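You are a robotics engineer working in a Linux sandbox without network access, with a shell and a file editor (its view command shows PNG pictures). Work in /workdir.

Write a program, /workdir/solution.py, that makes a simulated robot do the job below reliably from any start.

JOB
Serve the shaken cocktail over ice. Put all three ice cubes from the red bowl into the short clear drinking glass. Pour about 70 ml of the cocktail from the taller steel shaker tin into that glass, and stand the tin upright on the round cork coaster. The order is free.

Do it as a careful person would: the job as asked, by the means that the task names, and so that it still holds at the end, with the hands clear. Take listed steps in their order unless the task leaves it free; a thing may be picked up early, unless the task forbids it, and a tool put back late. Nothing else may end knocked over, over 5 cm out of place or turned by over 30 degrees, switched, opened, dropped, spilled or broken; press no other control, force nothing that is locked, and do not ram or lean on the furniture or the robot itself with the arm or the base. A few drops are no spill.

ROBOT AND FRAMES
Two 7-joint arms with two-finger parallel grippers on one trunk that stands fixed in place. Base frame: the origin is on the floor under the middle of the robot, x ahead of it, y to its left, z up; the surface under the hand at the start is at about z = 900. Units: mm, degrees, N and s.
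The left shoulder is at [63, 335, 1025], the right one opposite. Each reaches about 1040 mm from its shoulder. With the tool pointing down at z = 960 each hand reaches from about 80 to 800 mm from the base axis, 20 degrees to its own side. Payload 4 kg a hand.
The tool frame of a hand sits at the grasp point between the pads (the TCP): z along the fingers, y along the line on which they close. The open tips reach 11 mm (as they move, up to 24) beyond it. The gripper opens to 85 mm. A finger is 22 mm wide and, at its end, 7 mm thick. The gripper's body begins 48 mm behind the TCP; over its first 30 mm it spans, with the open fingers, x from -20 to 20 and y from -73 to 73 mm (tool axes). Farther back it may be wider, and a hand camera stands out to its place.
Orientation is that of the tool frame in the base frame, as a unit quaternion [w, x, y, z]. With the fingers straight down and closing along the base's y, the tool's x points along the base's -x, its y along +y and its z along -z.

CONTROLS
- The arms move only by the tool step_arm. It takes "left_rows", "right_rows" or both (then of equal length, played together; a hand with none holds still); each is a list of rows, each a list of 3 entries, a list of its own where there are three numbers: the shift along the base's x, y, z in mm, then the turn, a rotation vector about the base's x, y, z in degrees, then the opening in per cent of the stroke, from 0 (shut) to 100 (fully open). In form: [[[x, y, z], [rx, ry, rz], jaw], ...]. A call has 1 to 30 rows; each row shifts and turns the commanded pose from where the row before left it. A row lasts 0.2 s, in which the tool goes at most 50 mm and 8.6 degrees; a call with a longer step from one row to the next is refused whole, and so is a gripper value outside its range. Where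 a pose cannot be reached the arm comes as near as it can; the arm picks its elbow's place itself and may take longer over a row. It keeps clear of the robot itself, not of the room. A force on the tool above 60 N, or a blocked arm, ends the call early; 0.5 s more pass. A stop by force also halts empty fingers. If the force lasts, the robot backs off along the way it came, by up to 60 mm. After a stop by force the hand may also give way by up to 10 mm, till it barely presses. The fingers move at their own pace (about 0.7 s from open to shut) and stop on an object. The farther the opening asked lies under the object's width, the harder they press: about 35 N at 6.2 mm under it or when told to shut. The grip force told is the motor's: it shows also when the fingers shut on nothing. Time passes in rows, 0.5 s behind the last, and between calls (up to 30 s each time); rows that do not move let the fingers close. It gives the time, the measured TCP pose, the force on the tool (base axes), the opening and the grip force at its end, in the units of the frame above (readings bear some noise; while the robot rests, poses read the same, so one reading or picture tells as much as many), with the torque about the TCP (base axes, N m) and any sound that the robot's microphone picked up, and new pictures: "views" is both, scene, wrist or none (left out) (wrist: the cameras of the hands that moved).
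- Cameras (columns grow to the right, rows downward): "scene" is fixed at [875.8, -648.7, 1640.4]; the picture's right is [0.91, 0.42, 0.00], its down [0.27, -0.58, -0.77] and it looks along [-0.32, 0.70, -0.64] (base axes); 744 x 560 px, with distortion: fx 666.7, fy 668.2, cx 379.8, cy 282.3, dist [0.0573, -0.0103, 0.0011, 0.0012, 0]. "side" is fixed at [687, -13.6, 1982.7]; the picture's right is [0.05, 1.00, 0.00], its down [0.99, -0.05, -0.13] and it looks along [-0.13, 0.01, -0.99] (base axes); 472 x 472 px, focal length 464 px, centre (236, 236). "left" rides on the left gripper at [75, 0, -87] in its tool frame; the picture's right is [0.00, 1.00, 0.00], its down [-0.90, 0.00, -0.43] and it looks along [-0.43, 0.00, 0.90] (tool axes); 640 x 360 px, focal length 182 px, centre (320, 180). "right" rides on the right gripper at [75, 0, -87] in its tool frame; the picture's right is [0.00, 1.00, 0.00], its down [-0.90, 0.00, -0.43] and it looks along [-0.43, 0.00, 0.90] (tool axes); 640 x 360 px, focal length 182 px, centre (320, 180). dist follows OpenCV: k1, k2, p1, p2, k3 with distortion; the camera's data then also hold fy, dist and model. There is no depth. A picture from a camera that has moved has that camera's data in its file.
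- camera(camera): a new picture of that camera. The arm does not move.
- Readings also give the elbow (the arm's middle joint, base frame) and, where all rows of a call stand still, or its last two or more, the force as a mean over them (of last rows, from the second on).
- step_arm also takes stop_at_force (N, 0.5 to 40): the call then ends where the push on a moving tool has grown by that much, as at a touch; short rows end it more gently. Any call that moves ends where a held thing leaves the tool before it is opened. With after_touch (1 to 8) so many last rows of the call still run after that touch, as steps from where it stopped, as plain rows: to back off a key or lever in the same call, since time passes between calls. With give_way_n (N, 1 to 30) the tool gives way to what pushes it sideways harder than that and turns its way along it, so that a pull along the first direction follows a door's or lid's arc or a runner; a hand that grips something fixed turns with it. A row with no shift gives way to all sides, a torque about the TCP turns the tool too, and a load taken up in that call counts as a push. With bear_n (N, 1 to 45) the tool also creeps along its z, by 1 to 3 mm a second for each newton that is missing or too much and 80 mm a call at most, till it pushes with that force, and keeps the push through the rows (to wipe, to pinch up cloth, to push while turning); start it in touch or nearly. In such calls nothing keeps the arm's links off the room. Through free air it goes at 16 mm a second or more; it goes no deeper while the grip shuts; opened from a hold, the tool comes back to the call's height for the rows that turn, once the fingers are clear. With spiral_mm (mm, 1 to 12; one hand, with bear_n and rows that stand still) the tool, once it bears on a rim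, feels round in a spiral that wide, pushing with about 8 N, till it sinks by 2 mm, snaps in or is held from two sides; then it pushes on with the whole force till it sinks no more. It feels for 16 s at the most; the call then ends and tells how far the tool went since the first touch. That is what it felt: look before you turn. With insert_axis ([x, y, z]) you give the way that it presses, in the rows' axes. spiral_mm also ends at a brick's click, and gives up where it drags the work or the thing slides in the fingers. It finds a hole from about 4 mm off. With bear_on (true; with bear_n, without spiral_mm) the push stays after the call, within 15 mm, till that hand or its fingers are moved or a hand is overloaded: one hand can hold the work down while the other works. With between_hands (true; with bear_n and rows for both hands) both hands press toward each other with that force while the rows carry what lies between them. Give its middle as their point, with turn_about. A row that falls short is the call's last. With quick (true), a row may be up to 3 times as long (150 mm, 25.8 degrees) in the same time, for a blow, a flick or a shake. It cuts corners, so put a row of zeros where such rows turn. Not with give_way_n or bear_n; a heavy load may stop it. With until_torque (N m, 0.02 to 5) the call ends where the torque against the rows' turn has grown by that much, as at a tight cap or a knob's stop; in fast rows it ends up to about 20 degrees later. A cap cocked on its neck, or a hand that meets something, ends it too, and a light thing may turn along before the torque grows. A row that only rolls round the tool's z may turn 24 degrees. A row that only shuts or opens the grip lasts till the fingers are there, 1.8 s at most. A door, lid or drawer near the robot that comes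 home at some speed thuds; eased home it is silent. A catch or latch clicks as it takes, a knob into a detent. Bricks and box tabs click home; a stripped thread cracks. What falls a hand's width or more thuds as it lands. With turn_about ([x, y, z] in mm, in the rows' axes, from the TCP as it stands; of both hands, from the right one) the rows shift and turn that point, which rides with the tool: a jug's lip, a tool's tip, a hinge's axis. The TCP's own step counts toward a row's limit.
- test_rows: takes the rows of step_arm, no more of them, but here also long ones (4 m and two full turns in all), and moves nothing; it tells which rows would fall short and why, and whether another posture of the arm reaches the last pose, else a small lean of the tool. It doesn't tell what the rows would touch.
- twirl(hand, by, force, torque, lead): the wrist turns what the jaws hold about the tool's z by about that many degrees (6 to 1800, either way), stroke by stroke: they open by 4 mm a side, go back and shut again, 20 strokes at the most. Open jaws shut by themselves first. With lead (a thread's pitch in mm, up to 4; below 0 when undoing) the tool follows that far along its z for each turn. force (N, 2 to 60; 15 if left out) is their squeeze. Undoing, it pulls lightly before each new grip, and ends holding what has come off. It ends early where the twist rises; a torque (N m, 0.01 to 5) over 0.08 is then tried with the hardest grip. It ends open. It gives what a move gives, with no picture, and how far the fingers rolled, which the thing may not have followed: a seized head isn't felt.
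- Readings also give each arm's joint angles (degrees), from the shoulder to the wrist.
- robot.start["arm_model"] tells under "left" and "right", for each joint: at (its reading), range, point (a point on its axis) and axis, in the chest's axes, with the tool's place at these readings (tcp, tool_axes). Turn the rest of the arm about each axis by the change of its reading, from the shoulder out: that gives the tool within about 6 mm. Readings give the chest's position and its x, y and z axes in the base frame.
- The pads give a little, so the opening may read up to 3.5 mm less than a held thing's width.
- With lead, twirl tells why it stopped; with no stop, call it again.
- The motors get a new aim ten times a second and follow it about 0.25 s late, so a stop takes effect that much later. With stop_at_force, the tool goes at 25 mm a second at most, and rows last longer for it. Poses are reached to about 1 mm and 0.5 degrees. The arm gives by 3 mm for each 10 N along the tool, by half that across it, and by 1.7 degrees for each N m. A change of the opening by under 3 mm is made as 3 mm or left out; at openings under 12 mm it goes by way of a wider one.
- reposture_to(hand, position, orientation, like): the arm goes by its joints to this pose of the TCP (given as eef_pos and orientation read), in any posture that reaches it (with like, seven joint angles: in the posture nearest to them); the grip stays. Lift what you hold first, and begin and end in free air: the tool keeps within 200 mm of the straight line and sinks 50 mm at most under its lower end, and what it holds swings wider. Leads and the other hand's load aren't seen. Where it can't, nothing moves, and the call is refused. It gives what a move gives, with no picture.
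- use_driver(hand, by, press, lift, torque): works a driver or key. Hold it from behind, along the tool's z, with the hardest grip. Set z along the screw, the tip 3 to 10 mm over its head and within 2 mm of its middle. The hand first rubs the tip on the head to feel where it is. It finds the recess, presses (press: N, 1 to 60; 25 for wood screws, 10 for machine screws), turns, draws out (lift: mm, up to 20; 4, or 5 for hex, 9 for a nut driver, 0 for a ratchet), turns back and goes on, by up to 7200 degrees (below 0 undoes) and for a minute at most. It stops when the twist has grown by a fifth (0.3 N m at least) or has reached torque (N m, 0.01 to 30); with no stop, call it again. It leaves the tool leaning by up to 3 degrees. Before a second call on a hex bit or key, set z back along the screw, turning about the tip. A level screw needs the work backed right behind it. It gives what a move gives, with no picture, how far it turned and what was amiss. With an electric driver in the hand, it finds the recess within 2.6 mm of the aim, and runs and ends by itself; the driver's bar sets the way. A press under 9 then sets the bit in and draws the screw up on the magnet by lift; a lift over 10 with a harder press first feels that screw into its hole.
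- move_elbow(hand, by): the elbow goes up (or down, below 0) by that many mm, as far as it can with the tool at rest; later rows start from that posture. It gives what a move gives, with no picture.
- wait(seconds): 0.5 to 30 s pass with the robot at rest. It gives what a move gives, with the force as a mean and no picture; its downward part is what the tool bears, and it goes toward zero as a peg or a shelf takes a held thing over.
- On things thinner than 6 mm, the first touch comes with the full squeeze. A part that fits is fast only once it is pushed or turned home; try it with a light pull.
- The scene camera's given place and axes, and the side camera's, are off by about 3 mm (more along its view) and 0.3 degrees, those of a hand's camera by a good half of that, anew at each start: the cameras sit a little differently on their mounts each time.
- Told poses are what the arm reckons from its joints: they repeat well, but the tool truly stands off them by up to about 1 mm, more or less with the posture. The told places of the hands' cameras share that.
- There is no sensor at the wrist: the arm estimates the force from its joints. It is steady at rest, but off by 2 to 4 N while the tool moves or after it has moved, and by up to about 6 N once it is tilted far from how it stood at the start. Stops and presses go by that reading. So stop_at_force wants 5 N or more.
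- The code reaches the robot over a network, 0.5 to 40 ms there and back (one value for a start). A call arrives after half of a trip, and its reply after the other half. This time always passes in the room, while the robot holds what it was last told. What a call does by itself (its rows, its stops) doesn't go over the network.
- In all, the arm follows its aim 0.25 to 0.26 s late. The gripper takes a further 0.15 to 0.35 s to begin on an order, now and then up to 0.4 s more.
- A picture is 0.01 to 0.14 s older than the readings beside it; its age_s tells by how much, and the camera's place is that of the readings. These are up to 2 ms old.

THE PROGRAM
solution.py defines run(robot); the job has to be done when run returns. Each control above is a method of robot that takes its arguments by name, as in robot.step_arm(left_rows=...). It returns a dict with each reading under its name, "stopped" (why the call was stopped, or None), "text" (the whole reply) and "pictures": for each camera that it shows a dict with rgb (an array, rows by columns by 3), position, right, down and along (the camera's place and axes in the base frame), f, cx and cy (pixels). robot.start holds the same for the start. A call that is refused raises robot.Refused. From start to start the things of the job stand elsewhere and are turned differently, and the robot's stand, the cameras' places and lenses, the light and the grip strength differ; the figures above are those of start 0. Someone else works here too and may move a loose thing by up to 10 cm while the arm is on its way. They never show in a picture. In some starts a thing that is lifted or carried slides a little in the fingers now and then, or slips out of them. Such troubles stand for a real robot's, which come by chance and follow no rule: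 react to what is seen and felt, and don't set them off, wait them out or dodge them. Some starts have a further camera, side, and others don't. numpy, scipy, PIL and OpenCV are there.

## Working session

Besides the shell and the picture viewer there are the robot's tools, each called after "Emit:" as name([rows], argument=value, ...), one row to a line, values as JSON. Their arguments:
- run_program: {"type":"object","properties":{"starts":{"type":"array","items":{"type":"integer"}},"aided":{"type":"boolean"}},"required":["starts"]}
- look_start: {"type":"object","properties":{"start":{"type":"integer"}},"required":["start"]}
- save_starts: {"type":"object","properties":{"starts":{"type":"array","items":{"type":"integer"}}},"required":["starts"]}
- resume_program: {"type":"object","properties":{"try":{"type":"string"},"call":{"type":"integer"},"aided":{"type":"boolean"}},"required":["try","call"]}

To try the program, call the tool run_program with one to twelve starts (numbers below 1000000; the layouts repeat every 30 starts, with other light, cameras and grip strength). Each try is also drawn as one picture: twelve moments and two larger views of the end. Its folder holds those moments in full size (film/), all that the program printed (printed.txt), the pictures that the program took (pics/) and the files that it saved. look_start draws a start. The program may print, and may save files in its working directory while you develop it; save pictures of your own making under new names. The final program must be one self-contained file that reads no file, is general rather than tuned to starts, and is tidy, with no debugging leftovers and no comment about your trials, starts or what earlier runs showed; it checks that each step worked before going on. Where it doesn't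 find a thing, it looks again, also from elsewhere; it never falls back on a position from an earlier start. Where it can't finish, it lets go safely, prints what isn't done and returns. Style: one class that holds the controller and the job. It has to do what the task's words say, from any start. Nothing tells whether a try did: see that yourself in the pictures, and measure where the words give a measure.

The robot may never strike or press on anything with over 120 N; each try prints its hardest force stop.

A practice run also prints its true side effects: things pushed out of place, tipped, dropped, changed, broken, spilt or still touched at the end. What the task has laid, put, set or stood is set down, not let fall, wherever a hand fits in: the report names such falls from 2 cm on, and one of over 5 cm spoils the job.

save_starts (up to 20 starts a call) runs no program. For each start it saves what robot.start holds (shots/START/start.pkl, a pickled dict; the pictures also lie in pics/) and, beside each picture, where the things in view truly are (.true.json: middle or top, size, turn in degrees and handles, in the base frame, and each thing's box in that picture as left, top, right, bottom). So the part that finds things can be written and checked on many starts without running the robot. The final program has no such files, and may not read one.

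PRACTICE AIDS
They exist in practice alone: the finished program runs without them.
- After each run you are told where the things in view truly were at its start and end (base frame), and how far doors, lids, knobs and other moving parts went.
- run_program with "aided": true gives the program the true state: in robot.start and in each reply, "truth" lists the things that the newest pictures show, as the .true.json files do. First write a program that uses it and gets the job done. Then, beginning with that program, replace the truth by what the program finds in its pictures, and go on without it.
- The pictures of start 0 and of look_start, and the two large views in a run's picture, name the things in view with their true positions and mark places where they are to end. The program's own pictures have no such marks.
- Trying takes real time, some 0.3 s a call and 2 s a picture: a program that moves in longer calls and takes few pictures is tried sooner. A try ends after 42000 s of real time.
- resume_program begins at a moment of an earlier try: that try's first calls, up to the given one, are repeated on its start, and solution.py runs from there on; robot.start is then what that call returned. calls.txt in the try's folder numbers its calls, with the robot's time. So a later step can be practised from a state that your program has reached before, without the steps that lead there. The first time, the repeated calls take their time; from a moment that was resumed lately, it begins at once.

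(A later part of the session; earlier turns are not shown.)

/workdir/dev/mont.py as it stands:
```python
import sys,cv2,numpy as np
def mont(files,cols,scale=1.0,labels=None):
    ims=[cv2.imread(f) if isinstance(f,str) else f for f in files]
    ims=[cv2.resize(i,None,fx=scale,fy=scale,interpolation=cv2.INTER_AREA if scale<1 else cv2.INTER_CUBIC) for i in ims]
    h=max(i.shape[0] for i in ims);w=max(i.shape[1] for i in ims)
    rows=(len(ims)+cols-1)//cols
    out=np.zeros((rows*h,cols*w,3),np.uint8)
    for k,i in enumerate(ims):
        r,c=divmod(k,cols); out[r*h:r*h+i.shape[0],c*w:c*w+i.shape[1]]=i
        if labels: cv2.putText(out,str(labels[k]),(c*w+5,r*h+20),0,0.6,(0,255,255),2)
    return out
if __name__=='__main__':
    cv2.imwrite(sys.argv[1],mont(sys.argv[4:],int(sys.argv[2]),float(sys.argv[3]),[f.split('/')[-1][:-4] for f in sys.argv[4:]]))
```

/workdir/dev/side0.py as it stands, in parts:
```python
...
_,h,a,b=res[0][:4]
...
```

```bash
cd /workdir; mkdir -p view; python - <<'E'
import sys,cv2,numpy as np; sys.path.insert(0,'dev')
from mont import mont
S=[303892,84446,688015,339146,419131,189811]
ims=[cv2.imread(f'runs/048_start{s}/film.png')[400:600,960:1280] for s in S]
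ims=[cv2.resize(i[:,25:295],None,fx=1.7,fy=1.7,interpolation=cv2.INTER_CUBIC) for i in ims]
cv2.imwrite('view/a.png',mont(ims,3,1,[str(s) for s in S]))
E
```

```text
(no output)
```

View /workdir/view/a.png

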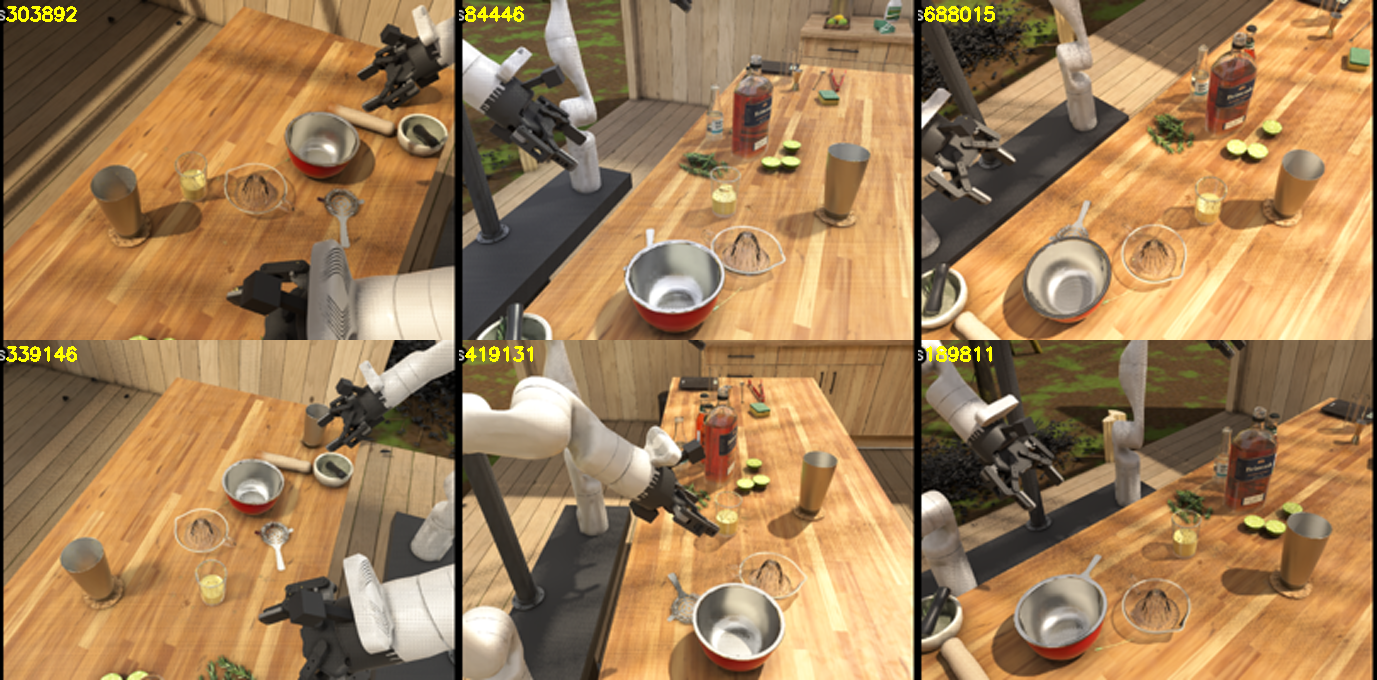

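Emit:
run_program(starts=[574774,330785,138306,583957,746109,560771])

```text
start 574774: the program ran to its end; ended at 254 s after 227 calls; force stops 0; side effects: none; picture: runs/049_start574774/film.png
truly, at the start (base frame, mm): ice cube middle [629.0, -250.0, 916.0], turned 90.0 degrees; cocktail glass middle [638.0, 127.0, 958.0], turned 106.0 degrees; ice cube middle [658.0, -247.0, 916.0], turned 90.0 degrees; ice cube middle [598.0, -250.0, 917.0], turned 90.0 degrees; large shaker tin middle [427.0, 65.0, 989.0], turned 139.0 degrees; coaster middle [769.0, 226.0, 903.0], turned -125.0 degrees; rosemary sprig middle [391.0, -443.0, 934.0], turned 117.0 degrees; black pestle middle [407.0, -428.0, 946.0], turned 123.0 degrees; small shaker tin middle [513.0, -582.0, 970.0], turned 90.0 degrees; white mortar middle [416.0, -444.0, 925.0], turned 90.0 degrees; rosemary sprig middle [453.0, 264.0, 904.0], turned -30.0 degrees; rosemary sprig middle [464.0, 309.0, 922.0], turned 166.0 degrees; rosemary sprig middle [448.0, 314.0, 904.0], turned -53.0 degrees; rosemary sprig middle [508.0, 249.0, 909.0], turned -11.0 degrees; rosemary sprig middle [486.0, 308.0, 913.0], turned 175.0 degrees; rosemary sprig middle [508.0, 307.0, 922.0], turned -100.0 degrees
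truly, at the end (base frame, mm): ice cube middle [632.0, 116.0, 946.0], turned 153.0 degrees; cocktail glass middle [638.0, 127.0, 958.0], turned 105.0 degrees; ice cube middle [646.0, 136.0, 959.0], turned 138.0 degrees; large shaker tin middle [769.0, 227.0, 995.0], turned 89.0 degrees; coaster middle [769.0, 226.0, 903.0], turned -125.0 degrees; twist-off cap middle [562.0, 528.0, 1124.0], turned 74.0 degrees; cocktail strainer middle [507.0, -115.0, 908.0], turned 116.0 degrees; red ice bowl middle [631.0, -247.0, 948.0], turned 93.0 degrees; twist-off cap middle [544.0, 624.0, 1124.0], turned 42.0 degrees; black pestle middle [407.0, -428.0, 946.0], turned 123.0 degrees; rosemary sprig middle [391.0, -443.0, 934.0], turned 117.0 degrees; whiskey bottle middle [603.0, 430.0, 1058.0], turned 68.0 degrees; white mortar middle [416.0, -444.0, 925.0], turned 90.0 degrees; syrup bottle middle [461.0, 496.0, 997.0], turned 70.0 degrees; wooden muddler middle [580.0, -433.0, 921.0], turned -86.0 degrees; stripped rosemary stalk middle [715.0, -185.0, 901.0], turned -115.0 degrees

start 330785: the program ran to its end; ended at 276 s after 241 calls; force stops 0; side effects: none; picture: runs/049_start330785/film.png
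truly, at the start (base frame, mm): ice cube middle [579.0, -300.0, 916.0], turned 90.0 degrees; cocktail glass middle [788.0, 148.0, 958.0], turned 156.0 degrees; ice cube middle [608.0, -297.0, 916.0], turned 90.0 degrees; ice cube middle [548.0, -300.0, 917.0], turned 90.0 degrees; large shaker tin middle [406.0, 46.0, 989.0], turned 123.0 degrees; coaster middle [592.0, 98.0, 903.0], turned 67.0 degrees; rosemary sprig middle [341.0, -493.0, 934.0], turned 117.0 degrees; black pestle middle [357.0, -478.0, 946.0], turned 123.0 degrees; small shaker tin middle [463.0, -632.0, 970.0], turned 90.0 degrees; white mortar middle [366.0, -494.0, 925.0], turned 90.0 degrees; rosemary sprig middle [403.0, 214.0, 904.0], turned -30.0 degrees; rosemary sprig middle [414.0, 258.0, 922.0], turned 166.0 degrees; rosemary sprig middle [458.0, 199.0, 909.0], turned -11.0 degrees; rosemary sprig middle [458.0, 257.0, 922.0], turned -100.0 degrees; rosemary sprig middle [437.0, 257.0, 913.0], turned 175.0 degrees; rosemary sprig middle [398.0, 264.0, 904.0], turned -53.0 degrees
truly, at the end (base frame, mm): cocktail glass middle [788.0, 148.0, 958.0], turned 156.0 degrees; ice cube middle [794.0, 157.0, 955.0], turned 152.0 degrees; large shaker tin middle [590.0, 100.0, 995.0], turned 97.0 degrees; coaster middle [592.0, 98.0, 903.0], turned 67.0 degrees; twist-off cap middle [512.0, 478.0, 1124.0], turned 74.0 degrees; twist-off cap middle [494.0, 574.0, 1124.0], turned 42.0 degrees; cocktail strainer middle [457.0, -166.0, 908.0], turned 116.0 degrees; red ice bowl middle [579.0, -298.0, 948.0], turned 89.0 degrees; whiskey bottle middle [554.0, 380.0, 1058.0], turned 68.0 degrees; glass citrus juicer middle [653.0, -111.0, 941.0], turned 174.0 degrees; stripped rosemary stalk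 middle [665.0, -235.0, 901.0], turned -115.0 degrees; syrup bottle middle [411.0, 446.0, 997.0], turned 70.0 degrees; cream soda bottle middle [512.0, 478.0, 1012.0], turned 74.0 degrees; black pestle middle [357.0, -478.0, 946.0], turned 123.0 degrees; rosemary sprig middle [341.0, -493.0, 934.0], turned 117.0 degrees; cream soda bottle middle [494.0, 574.0, 1012.0], turned 42.0 degrees

start 138306: the program ran to its end; ended at 249 s after 227 calls; force stops 0; side effects: none; picture: runs/049_start138306/film.png
truly, at the start (base frame, mm): ice cube middle [579.0, -200.0, 916.0], turned 90.0 degrees; cocktail glass middle [611.0, 151.0, 958.0], turned 149.0 degrees; ice cube middle [608.0, -197.0, 916.0], turned 90.0 degrees; ice cube middle [548.0, -200.0, 917.0], turned 90.0 degrees; large shaker tin middle [405.0, 111.0, 989.0], turned -36.0 degrees; coaster middle [841.0, 209.0, 903.0], turned 57.0 degrees; cocktail strainer middle [457.0, -66.0, 908.0], turned 116.0 degrees; red ice bowl middle [578.0, -197.0, 948.0], turned 90.0 degrees; rosemary sprig middle [403.0, 314.0, 904.0], turned -30.0 degrees; rosemary sprig middle [458.0, 299.0, 909.0], turned -11.0 degrees; black pestle middle [357.0, -378.0, 946.0], turned 123.0 degrees; rosemary sprig middle [414.0, 358.0, 922.0], turned 166.0 degrees; rosemary sprig middle [341.0, -393.0, 934.0], turned 117.0 degrees; rosemary sprig middle [458.0, 357.0, 922.0], turned -100.0 degrees; rosemary sprig middle [437.0, 357.0, 913.0], turned 175.0 degrees; rosemary sprig middle [398.0, 364.0, 904.0], turned -53.0 degrees
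truly, at the end (base frame, mm): cocktail glass middle [610.0, 151.0, 958.0], turned 149.0 degrees; ice cube middle [599.0, 143.0, 952.0], turned 126.0 degrees; large shaker tin middle [841.0, 211.0, 995.0], turned -18.0 degrees; coaster middle [841.0, 209.0, 903.0], turned 56.0 degrees; red ice bowl middle [578.0, -196.0, 948.0], turned 90.0 degrees; twist-off cap middle [512.0, 578.0, 1124.0], turned 74.0 degrees; cocktail strainer middle [457.0, -66.0, 908.0], turned 116.0 degrees; black pestle middle [357.0, -378.0, 946.0], turned 123.0 degrees; rosemary sprig middle [341.0, -393.0, 934.0], turned 117.0 degrees; wooden muddler middle [530.0, -383.0, 921.0], turned -86.0 degrees; white mortar middle [366.0, -394.0, 925.0], turned 90.0 degrees; twist-off cap middle [494.0, 674.0, 1124.0], turned 42.0 degrees; whiskey bottle middle [554.0, 480.0, 1058.0], turned 68.0 degrees; stripped rosemary stalk middle [665.0, -135.0, 901.0], turned -115.0 degrees; glass citrus juicer middle [653.0, -11.0, 941.0], turned 174.0 degrees; syrup bottle middle [411.0, 546.0, 997.0], turned 70.0 degrees

start 583957: the program ran to its end; ended at 258 s after 218 calls; force stops 0; side effects: none; picture: runs/049_start583957/film.png
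truly, at the start (base frame, mm): ice cube middle [529.0, -250.0, 916.0], turned 90.0 degrees; cocktail glass middle [555.0, 248.0, 958.0], turned 128.0 degrees; ice cube middle [558.0, -247.0, 916.0], turned 90.0 degrees; ice cube middle [498.0, -250.0, 917.0], turned 90.0 degrees; large shaker tin middle [333.0, 100.0, 989.0], turned -168.0 degrees; coaster middle [714.0, 150.0, 903.0], turned -96.0 degrees; cocktail strainer middle [407.0, -116.0, 908.0], turned 116.0 degrees; rosemary sprig middle [408.0, 249.0, 909.0], turned -11.0 degrees; rosemary sprig middle [353.0, 264.0, 904.0], turned -30.0 degrees; rosemary sprig middle [364.0, 308.0, 922.0], turned 166.0 degrees; red ice bowl middle [528.0, -247.0, 948.0], turned 90.0 degrees; rosemary sprig middle [408.0, 307.0, 922.0], turned -100.0 degrees; rosemary sprig middle [387.0, 307.0, 913.0], turned 175.0 degrees; rosemary sprig middle [390.0, 303.0, 904.0], turned -54.0 degrees; rosemary sprig middle [348.0, 314.0, 904.0], turned -53.0 degrees; rosemary sprig middle [434.0, 297.0, 904.0], turned -55.0 degrees
truly, at the end (base frame, mm): cocktail glass middle [555.0, 248.0, 958.0], turned 128.0 degrees; large shaker tin middle [716.0, 149.0, 995.0], turned 166.0 degrees; coaster middle [714.0, 150.0, 903.0], turned -96.0 degrees; twist-off cap middle [462.0, 528.0, 1124.0], turned 74.0 degrees; red ice bowl middle [530.0, -247.0, 948.0], turned 89.0 degrees; cocktail strainer middle [407.0, -116.0, 908.0], turned 116.0 degrees; twist-off cap middle [444.0, 624.0, 1124.0], turned 42.0 degrees; whiskey bottle middle [504.0, 430.0, 1058.0], turned 68.0 degrees; stripped rosemary stalk middle [615.0, -185.0, 901.0], turned -115.0 degrees; glass citrus juicer middle [603.0, -61.0, 941.0], turned 174.0 degrees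; wooden muddler middle [480.0, -433.0, 921.0], turned -86.0 degrees; black pestle middle [307.0, -428.0, 946.0], turned 123.0 degrees; cream soda bottle middle [462.0, 528.0, 1012.0], turned 74.0 degrees; rosemary sprig middle [291.0, -443.0, 934.0], turned 117.0 degrees; syrup bottle middle [361.0, 496.0, 997.0], turned 70.0 degrees; white mortar middle [316.0, -444.0, 925.0], turned 90.0 degrees

start 746109: the program ran to its end; ended at 264 s after 237 calls; force stops 0; side effects: none; picture: runs/049_start746109/film.png
truly, at the start (base frame, mm): ice cube middle [529.0, -200.0, 916.0], turned 90.0 degrees; cocktail glass middle [655.0, 146.0, 958.0], turned -6.0 degrees; ice cube middle [558.0, -197.0, 916.0], turned 90.0 degrees; ice cube middle [498.0, -200.0, 917.0], turned 90.0 degrees; large shaker tin middle [428.0, 182.0, 989.0], turned -103.0 degrees; coaster middle [769.0, 247.0, 903.0], turned 78.0 degrees; cocktail strainer middle [407.0, -66.0, 908.0], turned 116.0 degrees; red ice bowl middle [528.0, -197.0, 948.0], turned 90.0 degrees; rosemary sprig middle [408.0, 299.0, 909.0], turned -11.0 degrees; rosemary sprig middle [353.0, 314.0, 904.0], turned -30.0 degrees; black pestle middle [307.0, -378.0, 946.0], turned 123.0 degrees; rosemary sprig middle [364.0, 358.0, 922.0], turned 166.0 degrees; rosemary sprig middle [408.0, 357.0, 922.0], turned -100.0 degrees; rosemary sprig middle [291.0, -393.0, 934.0], turned 117.0 degrees; rosemary sprig middle [387.0, 357.0, 913.0], turned 175.0 degrees; rosemary sprig middle [390.0, 353.0, 904.0], turned -54.0 degrees
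truly, at the end (base frame, mm): cocktail glass middle [654.0, 145.0, 958.0], turned -5.0 degrees; ice cube middle [650.0, 135.0, 953.0], turned 114.0 degrees; large shaker tin middle [771.0, 249.0, 995.0], turned -145.0 degrees; coaster middle [769.0, 247.0, 903.0], turned 78.0 degrees; red ice bowl middle [527.0, -197.0, 948.0], turned 89.0 degrees; twist-off cap middle [462.0, 578.0, 1124.0], turned 74.0 degrees; cocktail strainer middle [407.0, -66.0, 908.0], turned 116.0 degrees; wooden muddler middle [480.0, -383.0, 921.0], turned -86.0 degrees; whiskey bottle middle [504.0, 480.0, 1058.0], turned 68.0 degrees; black pestle middle [307.0, -378.0, 946.0], turned 123.0 degrees; stripped rosemary stalk middle [615.0, -135.0, 901.0], turned -115.0 degrees; twist-off cap middle [444.0, 674.0, 1124.0], turned 42.0 degrees; rosemary sprig middle [291.0, -393.0, 934.0], turned 117.0 degrees; white mortar middle [316.0, -394.0, 925.0], turned 90.0 degrees; glass citrus juicer middle [603.0, -11.0, 941.0], turned 174.0 degrees; cream soda bottle middle [462.0, 578.0, 1012.0], turned 74.0 degrees

start 560771: the program ran to its end; ended at 273 s after 244 calls; force stops 0; side effects: none; picture: runs/049_start560771/film.png
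truly, at the start (base frame, mm): ice cube middle [579.0, -200.0, 916.0], turned 90.0 degrees; cocktail glass middle [678.0, 198.0, 958.0], turned -41.0 degrees; ice cube middle [608.0, -197.0, 916.0], turned 90.0 degrees; ice cube middle [548.0, -200.0, 917.0], turned 90.0 degrees; large shaker tin middle [429.0, 134.0, 989.0], turned 64.0 degrees; coaster middle [807.0, 250.0, 903.0], turned -2.0 degrees; cocktail strainer middle [457.0, -66.0, 908.0], turned 116.0 degrees; rosemary sprig middle [403.0, 314.0, 904.0], turned -30.0 degrees; rosemary sprig middle [414.0, 358.0, 922.0], turned 166.0 degrees; rosemary sprig middle [458.0, 299.0, 909.0], turned -11.0 degrees; red ice bowl middle [578.0, -197.0, 948.0], turned 90.0 degrees; black pestle middle [357.0, -378.0, 946.0], turned 123.0 degrees; rosemary sprig middle [458.0, 357.0, 922.0], turned -100.0 degrees; rosemary sprig middle [398.0, 364.0, 904.0], turned -53.0 degrees; rosemary sprig middle [437.0, 357.0, 913.0], turned 175.0 degrees; rosemary sprig middle [341.0, -393.0, 934.0], turned 117.0 degrees
truly, at the end (base frame, mm): cocktail glass middle [678.0, 198.0, 958.0], turned -41.0 degrees; ice cube middle [667.0, 190.0, 953.0], turned 131.0 degrees; large shaker tin middle [812.0, 252.0, 995.0], turned 77.0 degrees; coaster middle [807.0, 250.0, 903.0], turned -2.0 degrees; red ice bowl middle [580.0, -197.0, 948.0], turned 88.0 degrees; twist-off cap middle [512.0, 578.0, 1124.0], turned 74.0 degrees; cocktail strainer middle [457.0, -66.0, 908.0], turned 116.0 degrees; black pestle middle [357.0, -378.0, 946.0], turned 123.0 degrees; rosemary sprig middle [341.0, -393.0, 934.0], turned 117.0 degrees; wooden muddler middle [530.0, -383.0, 921.0], turned -86.0 degrees; white mortar middle [366.0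, -394.0, 925.0], turned 90.0 degrees; twist-off cap middle [494.0, 674.0, 1124.0], turned 42.0 degrees; whiskey bottle middle [554.0, 480.0, 1058.0], turned 68.0 degrees; stripped rosemary stalk middle [665.0, -135.0, 901.0], turned -115.0 degrees; glass citrus juicer middle [653.0, -11.0, 941.0], turned 174.0 degrees; syrup bottle middle [411.0, 546.0, 997.0], turned 70.0 degrees
```

```bash
cd /workdir; cat runs/049_*/printed.txt; python dev/verify.py 049_start574774:638,127,631,-247,769,226 049_start330785:788,148,579,-298,592,98 049_start138306:611,151,578,-196,841,209 049_start583957:555,248,530,-247,714,150 049_start746109:655,146,527,-197,769,247 049_start560771:678,198,580,-197,807,250; cp view/a.png view/check049.png; grep -il "thud\|left the tool\|slip" runs/04[89]_*/calls.txt
```

```text
049_start574774 rim [639.5 129. ] levels [0, 0, 0, 0, 0, 0, 0, 0, 11, 32, 56, 63, 61, 59, 75, 75, 78, 75]
049_start330785 rim [790.5 150.5] levels [0, 0, 0, 0, 0, 0, 0, 0, 17, 44, 66, 54, 55, 56, 69, 69, 71, 61]
049_start138306 rim [610.  151.5] levels [0, 0, 0, 0, 0, 0, 0, 0, 26, 40, 69, 64, 63, 63, 78, 71, 73, 71]
049_start583957 rim [555.5 249. ] levels [0, 0, 0, 0, 0, 0, 0, 0, 0, 6, 36, 59, 56, 56, 57, 71, 68, 66, 68]
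049_start746109 rim [655.5 146.5] levels [0, 0, 0, 0, 0, 0, 0, 0, 11, 39, 49, 54, 53, 54, 64, 63, 64, 59, 73, 69, 71, 69]
049_start560771 rim [678.5 199. ] levels [0, 0, 0, 0, 0, 0, 0, 1, 21, 49, 41, 41, 42, 57, 54, 55, 55, 69, 64, 68, 63, 75, 71, 69, 71]
```

View /workdir/view/check049.png

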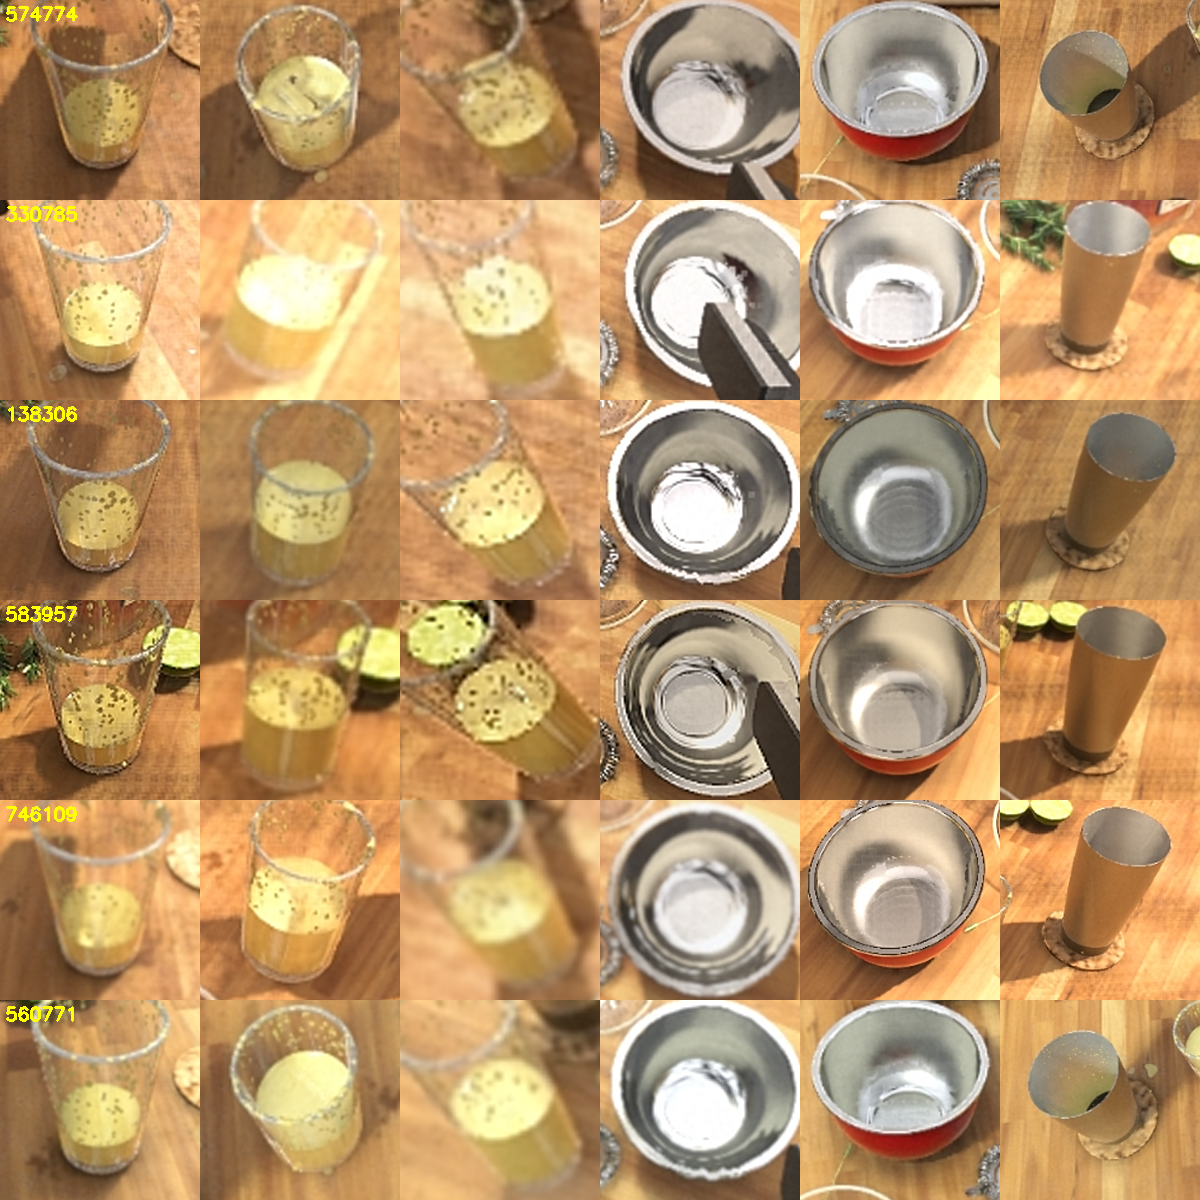

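```bash
cd /workdir && cmp solution.py dev/main_048.py && echo same && wc -l solution.py && cat dev/verify.py && ls tries 2>/dev/null | tail -20; ls
```

```text
same
1326 solution.py
"""verify.py RUN:gx,gy,bx,by,cx,cy ...  level from the last pour pictures, and crops of the end state"""
import sys,glob,json,cv2,numpy as np; sys.path.insert(0,'/workdir/dev')
import main as M; from mont import mont
def load(f):
    j=json.load(open(f[:-4]+'.json')); v={k:(np.array(x,float) if isinstance(x,list) else x) for k,x in j.items()}
    v['rgb']=cv2.imread(f)[...,::-1].copy(); return M.prepare(v)
def crop(v,p,mm,size=200):
    u,w,_=M.project(v,np.array([p],float)); r=mm*v['f']/((np.array(p)-v['position'])@v['along'])
    A=np.array([[size/2/r,0,size/2-u[0]*size/2/r],[0,size/2/r,size/2-w[0]*size/2/r]])
    return cv2.warpAffine(v['rgb'][...,::-1],A,(size,size),flags=cv2.INTER_CUBIC)
ims=[];lab=[]
for a in sys.argv[1:]:
    run,xs=a.split(':'); g,b,c=np.array(xs.split(','),float).reshape(3,2); F=sorted(glob.glob(f'/workdir/runs/{run}/pics/*.png'))
    first=[i for i,f in enumerate(F) if f.endswith('scene.png')][1]
    R=[(f,load(f)) for f in F[:first] if f.endswith('right.png')]
    P=np.array([v['position'] for _,v in R]); same=(np.linalg.norm(P[:,None]-P,axis=2)<3); group=[R[i] for i in np.nonzero(same[same.sum(1).argmax()])[0]]
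    rim=M.glass_rim(group[2][1],g); lv=[round(float(M.drink_level(v,rim,110))) for _,v in group]
    print(run,'rim',rim,'levels',lv)
    scene=load([f for f in F if f.endswith('scene.png')][-1]); right=load([f for f in F if f.endswith('right.png')][-1]); left=load([f for f in F if f.endswith('left.png')][-1])
    ims+=[crop(group[-1][1],[*g,950],70),crop(scene,[*g,955],65),crop(right,[*g,955],65),crop(right,[*b,940],110),crop(scene,[*b,940],110),crop(scene,[*c,980],120)]; lab+=[run.split('start')[1],'','','','','']
cv2.imwrite('/workdir/view/a.png',mont(ims,6,1,lab))
dev
pics
runs
shots
solution.py
start0
view
```

Emit:
run_program(starts=[316932,831704,983896,529847,202098,748550])

```text
start 316932: the program ran to its end; ended at 309 s after 266 calls; force stops 0; side effects: none; picture: runs/050_start316932/film.png
truly, at the start (base frame, mm): ice cube middle [579.0, -200.0, 916.0], turned 90.0 degrees; cocktail glass middle [823.0, 266.0, 958.0], turned 57.0 degrees; ice cube middle [608.0, -197.0, 916.0], turned 90.0 degrees; ice cube middle [548.0, -200.0, 917.0], turned 90.0 degrees; large shaker tin middle [427.0, 199.0, 989.0], turned 163.0 degrees; coaster middle [616.0, 151.0, 903.0], turned -177.0 degrees; rosemary sprig middle [403.0, 314.0, 904.0], turned -30.0 degrees; rosemary sprig middle [414.0, 359.0, 922.0], turned 166.0 degrees; rosemary sprig middle [458.0, 299.0, 909.0], turned -11.0 degrees; rosemary sprig middle [458.0, 357.0, 922.0], turned -100.0 degrees; cocktail strainer middle [457.0, -66.0, 908.0], turned 116.0 degrees; rosemary sprig middle [398.0, 364.0, 904.0], turned -53.0 degrees; rosemary sprig middle [436.0, 358.0, 913.0], turned 175.0 degrees; rosemary sprig middle [440.0, 354.0, 904.0], turned -54.0 degrees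; rosemary sprig middle [432.0, 382.0, 911.0], turned 174.0 degrees; red ice bowl middle [578.0, -197.0, 948.0], turned 90.0 degrees
truly, at the end (base frame, mm): ice cube middle [812.0, 272.0, 947.0], turned 155.0 degrees; cocktail glass middle [823.0, 266.0, 958.0], turned 57.0 degrees; ice cube middle [833.0, 256.0, 967.0], turned -150.0 degrees; large shaker tin middle [616.0, 153.0, 995.0], turned 138.0 degrees; coaster middle [616.0, 151.0, 903.0], turned -177.0 degrees; glass citrus juicer middle [653.0, -10.0, 941.0], turned 174.0 degrees; red ice bowl middle [579.0, -196.0, 948.0], turned 88.0 degrees; stripped rosemary stalk middle [665.0, -135.0, 901.0], turned -115.0 degrees; cocktail strainer middle [457.0, -66.0, 908.0], turned 116.0 degrees; rosemary sprig middle [458.0, 299.0, 909.0], turned -11.0 degrees; rosemary sprig middle [403.0, 314.0, 904.0], turned -30.0 degrees; rosemary sprig middle [414.0, 359.0, 922.0], turned 166.0 degrees; rosemary sprig middle [457.0, 357.0, 922.0], turned -100.0 degrees; wooden muddler middle [530.0, -383.0, 921.0], turned -86.0 degrees; rosemary sprig middle [436.0, 358.0, 913.0], turned 175.0 degrees; rosemary sprig middle [440.0, 354.0, 904.0], turned -54.0 degrees

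start 831704: the program ran to its end; ended at 286 s after 256 calls; force stops 0; side effects: none; picture: runs/050_start831704/film.png
truly, at the start (base frame, mm): ice cube middle [529.0, -200.0, 916.0], turned 90.0 degrees; cocktail glass middle [713.0, 148.0, 958.0], turned -133.0 degrees; ice cube middle [558.0, -197.0, 916.0], turned 90.0 degrees; ice cube middle [498.0, -200.0, 917.0], turned 90.0 degrees; large shaker tin middle [435.0, 169.0, 989.0], turned -20.0 degrees; coaster middle [751.0, 294.0, 903.0], turned 130.0 degrees; cocktail strainer middle [407.0, -66.0, 908.0], turned 116.0 degrees; red ice bowl middle [528.0, -197.0, 948.0], turned 90.0 degrees; rosemary sprig middle [408.0, 299.0, 909.0], turned -11.0 degrees; rosemary sprig middle [353.0, 314.0, 904.0], turned -30.0 degrees; rosemary sprig middle [408.0, 357.0, 922.0], turned -100.0 degrees; rosemary sprig middle [364.0, 358.0, 922.0], turned 166.0 degrees; black pestle middle [307.0, -378.0, 946.0], turned 123.0 degrees; rosemary sprig middle [387.0, 357.0, 913.0], turned 175.0 degrees; rosemary sprig middle [390.0, 353.0, 904.0], turned -54.0 degrees; rosemary sprig middle [291.0, -393.0, 934.0], turned 117.0 degrees
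truly, at the end (base frame, mm): cocktail glass middle [713.0, 148.0, 958.0], turned -133.0 degrees; ice cube middle [723.0, 143.0, 954.0], turned 101.0 degrees; large shaker tin middle [752.0, 295.0, 995.0], turned -48.0 degrees; coaster middle [751.0, 294.0, 903.0], turned 130.0 degrees; red ice bowl middle [528.0, -193.0, 948.0], turned 90.0 degrees; twist-off cap middle [462.0, 578.0, 1124.0], turned 74.0 degrees; cocktail strainer middle [407.0, -66.0, 908.0], turned 116.0 degrees; wooden muddler middle [480.0, -383.0, 921.0], turned -86.0 degrees; whiskey bottle middle [504.0, 480.0, 1058.0], turned 68.0 degrees; black pestle middle [307.0, -378.0, 946.0], turned 123.0 degrees; stripped rosemary stalk middle [615.0, -135.0, 901.0], turned -115.0 degrees; twist-off cap middle [444.0, 674.0, 1124.0], turned 42.0 degrees; rosemary sprig middle [291.0, -393.0, 934.0], turned 117.0 degrees; white mortar middle [316.0, -394.0, 925.0], turned 90.0 degrees; glass citrus juicer middle [603.0, -11.0, 941.0], turned 174.0 degrees; cream soda bottle middle [462.0, 578.0, 1012.0], turned 74.0 degrees

start 983896: the program ran to its end; ended at 352 s after 336 calls; force stops 0; side effects: none; picture: runs/050_start983896/film.png
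truly, at the start (base frame, mm): ice cube middle [629.0, -250.0, 916.0], turned 90.0 degrees; cocktail glass middle [666.0, 190.0, 958.0], turned 19.0 degrees; ice cube middle [658.0, -247.0, 916.0], turned 90.0 degrees; ice cube middle [598.0, -250.0, 917.0], turned 90.0 degrees; large shaker tin middle [421.0, 123.0, 989.0], turned -130.0 degrees; coaster middle [924.0, 286.0, 903.0], turned -30.0 degrees; rosemary sprig middle [453.0, 264.0, 904.0], turned -30.0 degrees; rosemary sprig middle [464.0, 308.0, 922.0], turned 166.0 degrees; cocktail strainer middle [507.0, -116.0, 908.0], turned 116.0 degrees; rosemary sprig middle [508.0, 249.0, 909.0], turned -11.0 degrees; rosemary sprig middle [448.0, 314.0, 904.0], turned -53.0 degrees; rosemary sprig middle [508.0, 307.0, 922.0], turned -100.0 degrees; rosemary sprig middle [487.0, 307.0, 913.0], turned 175.0 degrees; rosemary sprig middle [490.0, 303.0, 904.0], turned -54.0 degrees; rosemary sprig middle [482.0, 332.0, 911.0], turned 174.0 degrees; black pestle middle [407.0, -428.0, 946.0], turned 123.0 degrees
truly, at the end (base frame, mm): cocktail glass middle [666.0, 190.0, 958.0], turned 18.0 degrees; ice cube middle [671.0, 199.0, 956.0], turned -32.0 degrees; large shaker tin middle [918.0, 284.0, 995.0], turned -158.0 degrees; coaster middle [924.0, 286.0, 903.0], turned -30.0 degrees; twist-off cap middle [562.0, 528.0, 1124.0], turned 74.0 degrees; cocktail strainer middle [507.0, -116.0, 908.0], turned 116.0 degrees; red ice bowl middle [628.0, -244.0, 948.0], turned 88.0 degrees; twist-off cap middle [544.0, 624.0, 1124.0], turned 42.0 degrees; black pestle middle [407.0, -428.0, 946.0], turned 123.0 degrees; rosemary sprig middle [391.0, -443.0, 934.0], turned 117.0 degrees; whiskey bottle middle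 [604.0, 430.0, 1058.0], turned 68.0 degrees; white mortar middle [416.0, -444.0, 925.0], turned 90.0 degrees; syrup bottle middle [461.0, 496.0, 997.0], turned 70.0 degrees; wooden muddler middle [580.0, -433.0, 921.0], turned -86.0 degrees; stripped rosemary stalk middle [715.0, -185.0, 901.0], turned -115.0 degrees; cream soda bottle middle [562.0, 528.0, 1012.0], turned 74.0 degrees

start 529847: the program ran to its end; ended at 265 s after 227 calls; force stops 0; side effects: none; picture: runs/050_start529847/film.png
truly, at the start (base frame, mm): ice cube middle [579.0, -250.0, 916.0], turned 90.0 degrees; cocktail glass middle [774.0, 122.0, 958.0], turned 150.0 degrees; ice cube middle [608.0, -247.0, 916.0], turned 90.0 degrees; ice cube middle [548.0, -250.0, 917.0], turned 90.0 degrees; large shaker tin middle [471.0, 131.0, 989.0], turned -95.0 degrees; coaster middle [612.0, 187.0, 903.0], turned -70.0 degrees; rosemary sprig middle [403.0, 264.0, 904.0], turned -30.0 degrees; cocktail strainer middle [457.0, -116.0, 908.0], turned 116.0 degrees; rosemary sprig middle [414.0, 308.0, 922.0], turned 166.0 degrees; rosemary sprig middle [458.0, 249.0, 909.0], turned -11.0 degrees; rosemary sprig middle [458.0, 307.0, 922.0], turned -100.0 degrees; rosemary sprig middle [437.0, 307.0, 913.0], turned 175.0 degrees; rosemary sprig middle [398.0, 314.0, 904.0], turned -53.0 degrees; rosemary sprig middle [440.0, 303.0, 904.0], turned -54.0 degrees; rosemary sprig middle [432.0, 332.0, 911.0], turned 174.0 degrees; red ice bowl middle [578.0, -247.0, 948.0], turned 90.0 degrees
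truly, at the end (base frame, mm): cocktail glass middle [774.0, 122.0, 958.0], turned 150.0 degrees; ice cube middle [785.0, 109.0, 962.0], turned 1.0 degrees; large shaker tin middle [612.0, 189.0, 995.0], turned -99.0 degrees; coaster middle [612.0, 187.0, 903.0], turned -70.0 degrees; twist-off cap middle [512.0, 528.0, 1124.0], turned 74.0 degrees; red ice bowl middle [579.0, -247.0, 948.0], turned 90.0 degrees; cocktail strainer middle [457.0, -116.0, 908.0], turned 116.0 degrees; twist-off cap middle [494.0, 624.0, 1124.0], turned 42.0 degrees; whiskey bottle middle [554.0, 430.0, 1058.0], turned 68.0 degrees; black pestle middle [357.0, -428.0, 946.0], turned 123.0 degrees; stripped rosemary stalk middle [665.0, -185.0, 901.0], turned -115.0 degrees; wooden muddler middle [530.0, -433.0, 921.0], turned -86.0 degrees; glass citrus juicer middle [653.0, -61.0, 941.0], turned 174.0 degrees; white mortar middle [366.0, -444.0, 925.0], turned 90.0 degrees; syrup bottle middle [411.0, 496.0, 997.0], turned 70.0 degrees; cream soda bottle middle [512.0, 528.0, 1012.0], turned 74.0 degrees

start 202098: the program ran to its end; ended at 306 s after 249 calls; force stops 0; side effects: none; picture: runs/050_start202098/film.png
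truly, at the start (base frame, mm): ice cube middle [579.0, -250.0, 916.0], turned 90.0 degrees; cocktail glass middle [783.0, 184.0, 958.0], turned -55.0 degrees; ice cube middle [608.0, -247.0, 916.0], turned 90.0 degrees; ice cube middle [548.0, -250.0, 917.0], turned 90.0 degrees; large shaker tin middle [457.0, 135.0, 989.0], turned 164.0 degrees; coaster middle [653.0, 128.0, 903.0], turned -101.0 degrees; rosemary sprig middle [403.0, 264.0, 904.0], turned -30.0 degrees; rosemary sprig middle [414.0, 309.0, 922.0], turned 166.0 degrees; cocktail strainer middle [457.0, -116.0, 908.0], turned 116.0 degrees; rosemary sprig middle [458.0, 249.0, 909.0], turned -11.0 degrees; rosemary sprig middle [458.0, 307.0, 922.0], turned -100.0 degrees; rosemary sprig middle [436.0, 308.0, 913.0], turned 175.0 degrees; rosemary sprig middle [398.0, 314.0, 904.0], turned -53.0 degrees; rosemary sprig middle [440.0, 304.0, 904.0], turned -54.0 degrees; rosemary sprig middle [432.0, 332.0, 911.0], turned 174.0 degrees; rosemary sprig middle [484.0, 297.0, 904.0], turned -55.0 degrees
truly, at the end (base frame, mm): cocktail glass middle [783.0, 184.0, 958.0], turned -55.0 degrees; large shaker tin middle [654.0, 126.0, 995.0], turned 121.0 degrees; coaster middle [653.0, 128.0, 903.0], turned -101.0 degrees; glass citrus juicer middle [653.0, -60.0, 941.0], turned 174.0 degrees; red ice bowl middle [579.0, -248.0, 948.0], turned 91.0 degrees; stripped rosemary stalk middle [665.0, -185.0, 901.0], turned -115.0 degrees; cocktail strainer middle [457.0, -116.0, 908.0], turned 116.0 degrees; rosemary sprig middle [414.0, 309.0, 922.0], turned 166.0 degrees; rosemary sprig middle [458.0, 307.0, 922.0], turned -100.0 degrees; rosemary sprig middle [458.0, 249.0, 909.0], turned -11.0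 degrees; rosemary sprig middle [403.0, 264.0, 904.0], turned -30.0 degrees; whiskey bottle middle [553.0, 430.0, 1058.0], turned 68.0 degrees; rosemary sprig middle [436.0, 308.0, 913.0], turned 175.0 degrees; twist-off cap middle [512.0, 528.0, 1124.0], turned 74.0 degrees; rosemary sprig middle [440.0, 304.0, 904.0], turned -54.0 degrees; rosemary sprig middle [398.0, 314.0, 904.0], turned -53.0 degrees

start 748550: the program ran to its end; ended at 321 s after 288 calls; force stops 0; side effects: none; picture: runs/050_start748550/film.png
truly, at the start (base frame, mm): ice cube middle [629.0, -300.0, 916.0], turned 90.0 degrees; cocktail glass middle [881.0, 110.0, 958.0], turned 162.0 degrees; ice cube middle [658.0, -297.0, 916.0], turned 90.0 degrees; ice cube middle [598.0, -300.0, 917.0], turned 90.0 degrees; large shaker tin middle [452.0, 85.0, 989.0], turned 42.0 degrees; coaster middle [740.0, 86.0, 903.0], turned 86.0 degrees; cocktail strainer middle [507.0, -166.0, 908.0], turned 116.0 degrees; rosemary sprig middle [453.0, 214.0, 904.0], turned -30.0 degrees; rosemary sprig middle [464.0, 258.0, 922.0], turned 166.0 degrees; rosemary sprig middle [508.0, 199.0, 909.0], turned -11.0 degrees; rosemary sprig middle [508.0, 257.0, 922.0], turned -100.0 degrees; rosemary sprig middle [448.0, 264.0, 904.0], turned -53.0 degrees; rosemary sprig middle [487.0, 257.0, 913.0], turned 175.0 degrees; rosemary sprig middle [490.0, 253.0, 904.0], turned -54.0 degrees; rosemary sprig middle [482.0, 282.0, 911.0], turned 174.0 degrees; rosemary sprig middle [534.0, 247.0, 904.0], turned -55.0 degrees
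truly, at the end (base frame, mm): ice cube middle [869.0, 107.0, 944.0], turned 104.0 degrees; cocktail glass middle [881.0, 110.0, 958.0], turned 162.0 degrees; ice cube middle [889.0, 117.0, 962.0], turned 121.0 degrees; large shaker tin middle [740.0, 87.0, 995.0], turned -5.0 degrees; coaster middle [740.0, 86.0, 903.0], turned 86.0 degrees; red ice bowl middle [627.0, -295.0, 948.0], turned 89.0 degrees; glass citrus juicer middle [703.0, -111.0, 941.0], turned 174.0 degrees; stripped rosemary stalk middle [715.0, -235.0, 901.0], turned -115.0 degrees; cocktail strainer middle [507.0, -166.0, 908.0], turned 116.0 degrees; rosemary sprig middle [464.0, 258.0, 922.0], turned 166.0 degrees; twist-off cap middle [562.0, 478.0, 1124.0], turned 74.0 degrees; wooden muddler middle [580.0, -483.0, 921.0], turned -86.0 degrees; rosemary sprig middle [508.0, 257.0, 922.0], turned -100.0 degrees; rosemary sprig middle [453.0, 214.0, 904.0], turned -30.0 degrees; whiskey bottle middle [604.0, 380.0, 1058.0], turned 68.0 degrees; rosemary sprig middle [487.0, 257.0, 913.0], turned 175.0 degrees
```

```bash
cd /workdir && for s in 316932 831704 983896 529847 202098 748550; do echo "== $s: $(cat runs/050_start$s/printed.txt | head -5)"; done; python dev/verify.py 050_start316932:823,266,579,-196,616,151 050_start831704:713,148,528,-193,751,294 050_start983896:666,190,628,-244,924,286 050_start529847:774,122,579,-247,612,187 050_start202098:783,184,579,-248,653,128 050_start748550:881,110,627,-295,740,86 && cp view/a.png view/check050.png
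```

```text
== 316932: 
== 831704: 
== 983896: 
== 529847: 
== 202098: 
== 748550: 
050_start316932 rim [821.5 269. ] levels [0, 0, 0, 0, 0, 0, 0, 0, 8, 30, 68, 63, 64, 61, 69, 69, 69, 69]
050_start831704 rim [712.  149.5] levels [0, 0, 0, 0, 0, 0, 0, 0, 16, 45, 45, 44, 44, 57, 63, 57, 57, 73, 64, 66, 68, 76, 69, 69, 71]
050_start983896 rim [665.5 191.5] levels [0, 0, 0, 0, 0, 0, 0, 0, 21, 49, 41, 40, 43, 52, 47, 48, 48, 59, 54, 55, 55, 68, 64, 66, 66, 73, 71, 69, 69]
050_start529847 rim [775.5 126. ] levels [0, 0, 0, 0, 0, 0, 0, 0, 0, 37, 53, 55, 56, 63, 75, 71, 69, 69]
050_start202098 rim [783.5 180.5] levels [0, 0, 0, 0, 0, 0, 0, 17, 44, 53, 54, 54, 54, 71, 69, 64, 68]
050_start748550 rim [880. 111.] levels [0, 0, 0, 0, 0, 0, 0, 0, 17, 29, 54, 49, 49, 49, 68, 59, 61, 61, 75, 64, 64, 64, 80, 73, 73, 75]
```

View /workdir/view/check050.png

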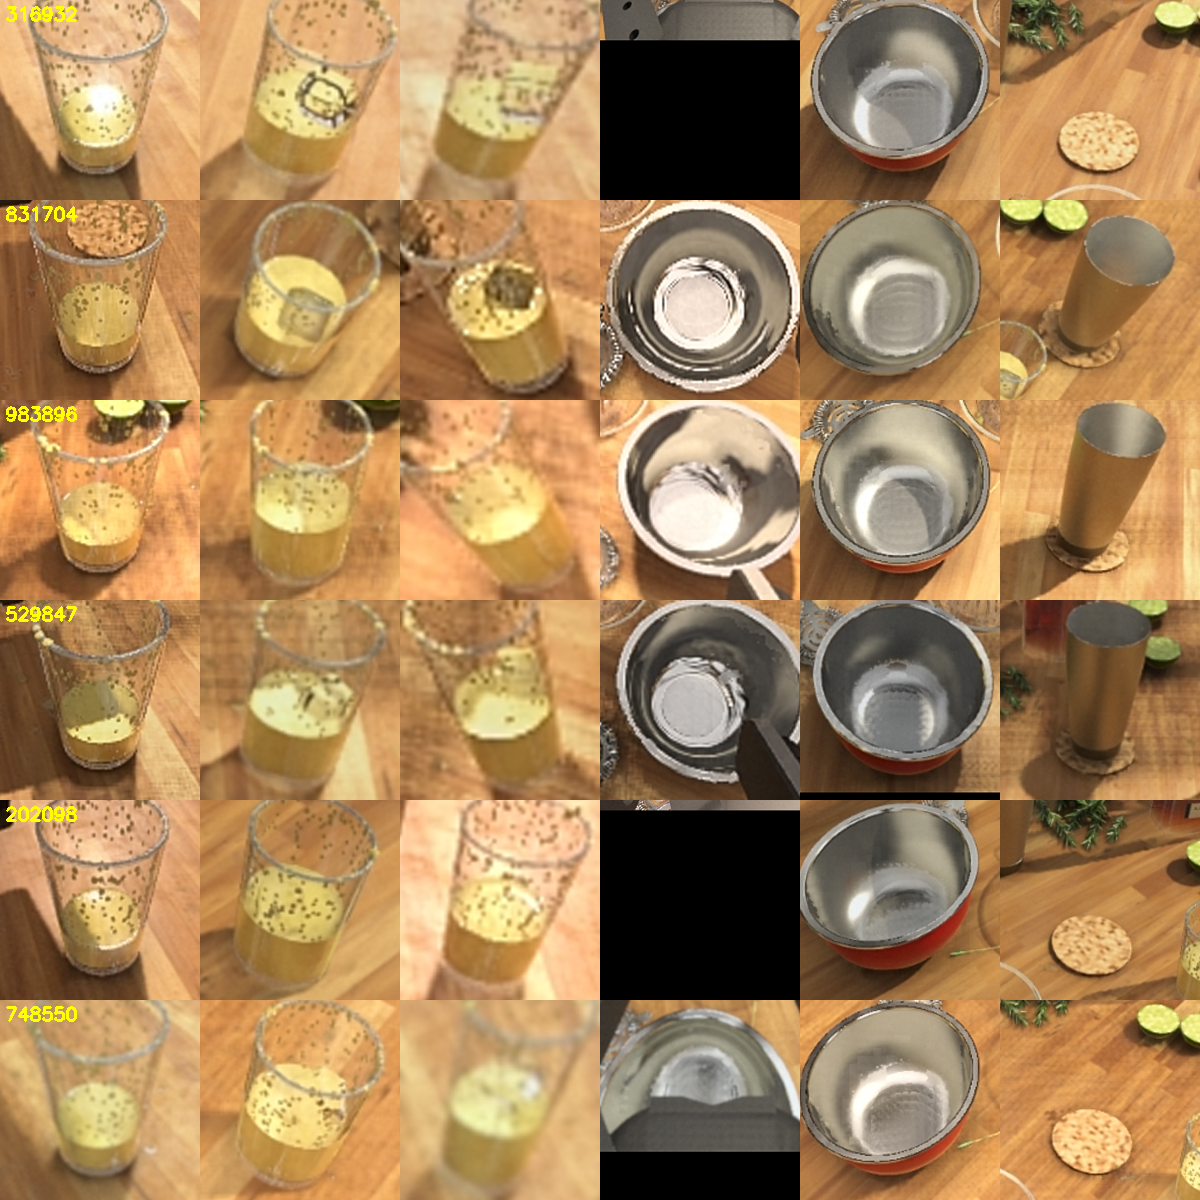

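```bash
cd /workdir && ls runs/050_start202098/film && python - <<'E'
import cv2,numpy as np
ims=[cv2.imread(f'runs/050_start{s}/film.png') for s in (316932,202098,748550)]
print([i.shape for i in ims])
E
for s in 316932 202098 748550; do tail -4 runs/050_start$s/calls.txt | cut -c1-160; echo; done
```

```text
00_0s.png
01_24s.png
02_52s.png
03_72s.png
04_90s.png
05_110s.png
06_141s.png
07_168s.png
08_198s.png
09_220s.png
10_266s.png
11_306s.png
[(1000, 1280, 3), (1000, 1280, 3), (1000, 1280, 3)]
263 305.4 s step_arm
264 305.4 s camera
265 306.8 s step_arm
266 308.8 s step_arm

246 302.7 s step_arm
247 302.7 s camera
248 304.1 s step_arm
249 306.3 s step_arm

285 316.6 s step_arm
286 316.6 s camera
287 317.9 s step_arm
288 320.6 s step_arm
```

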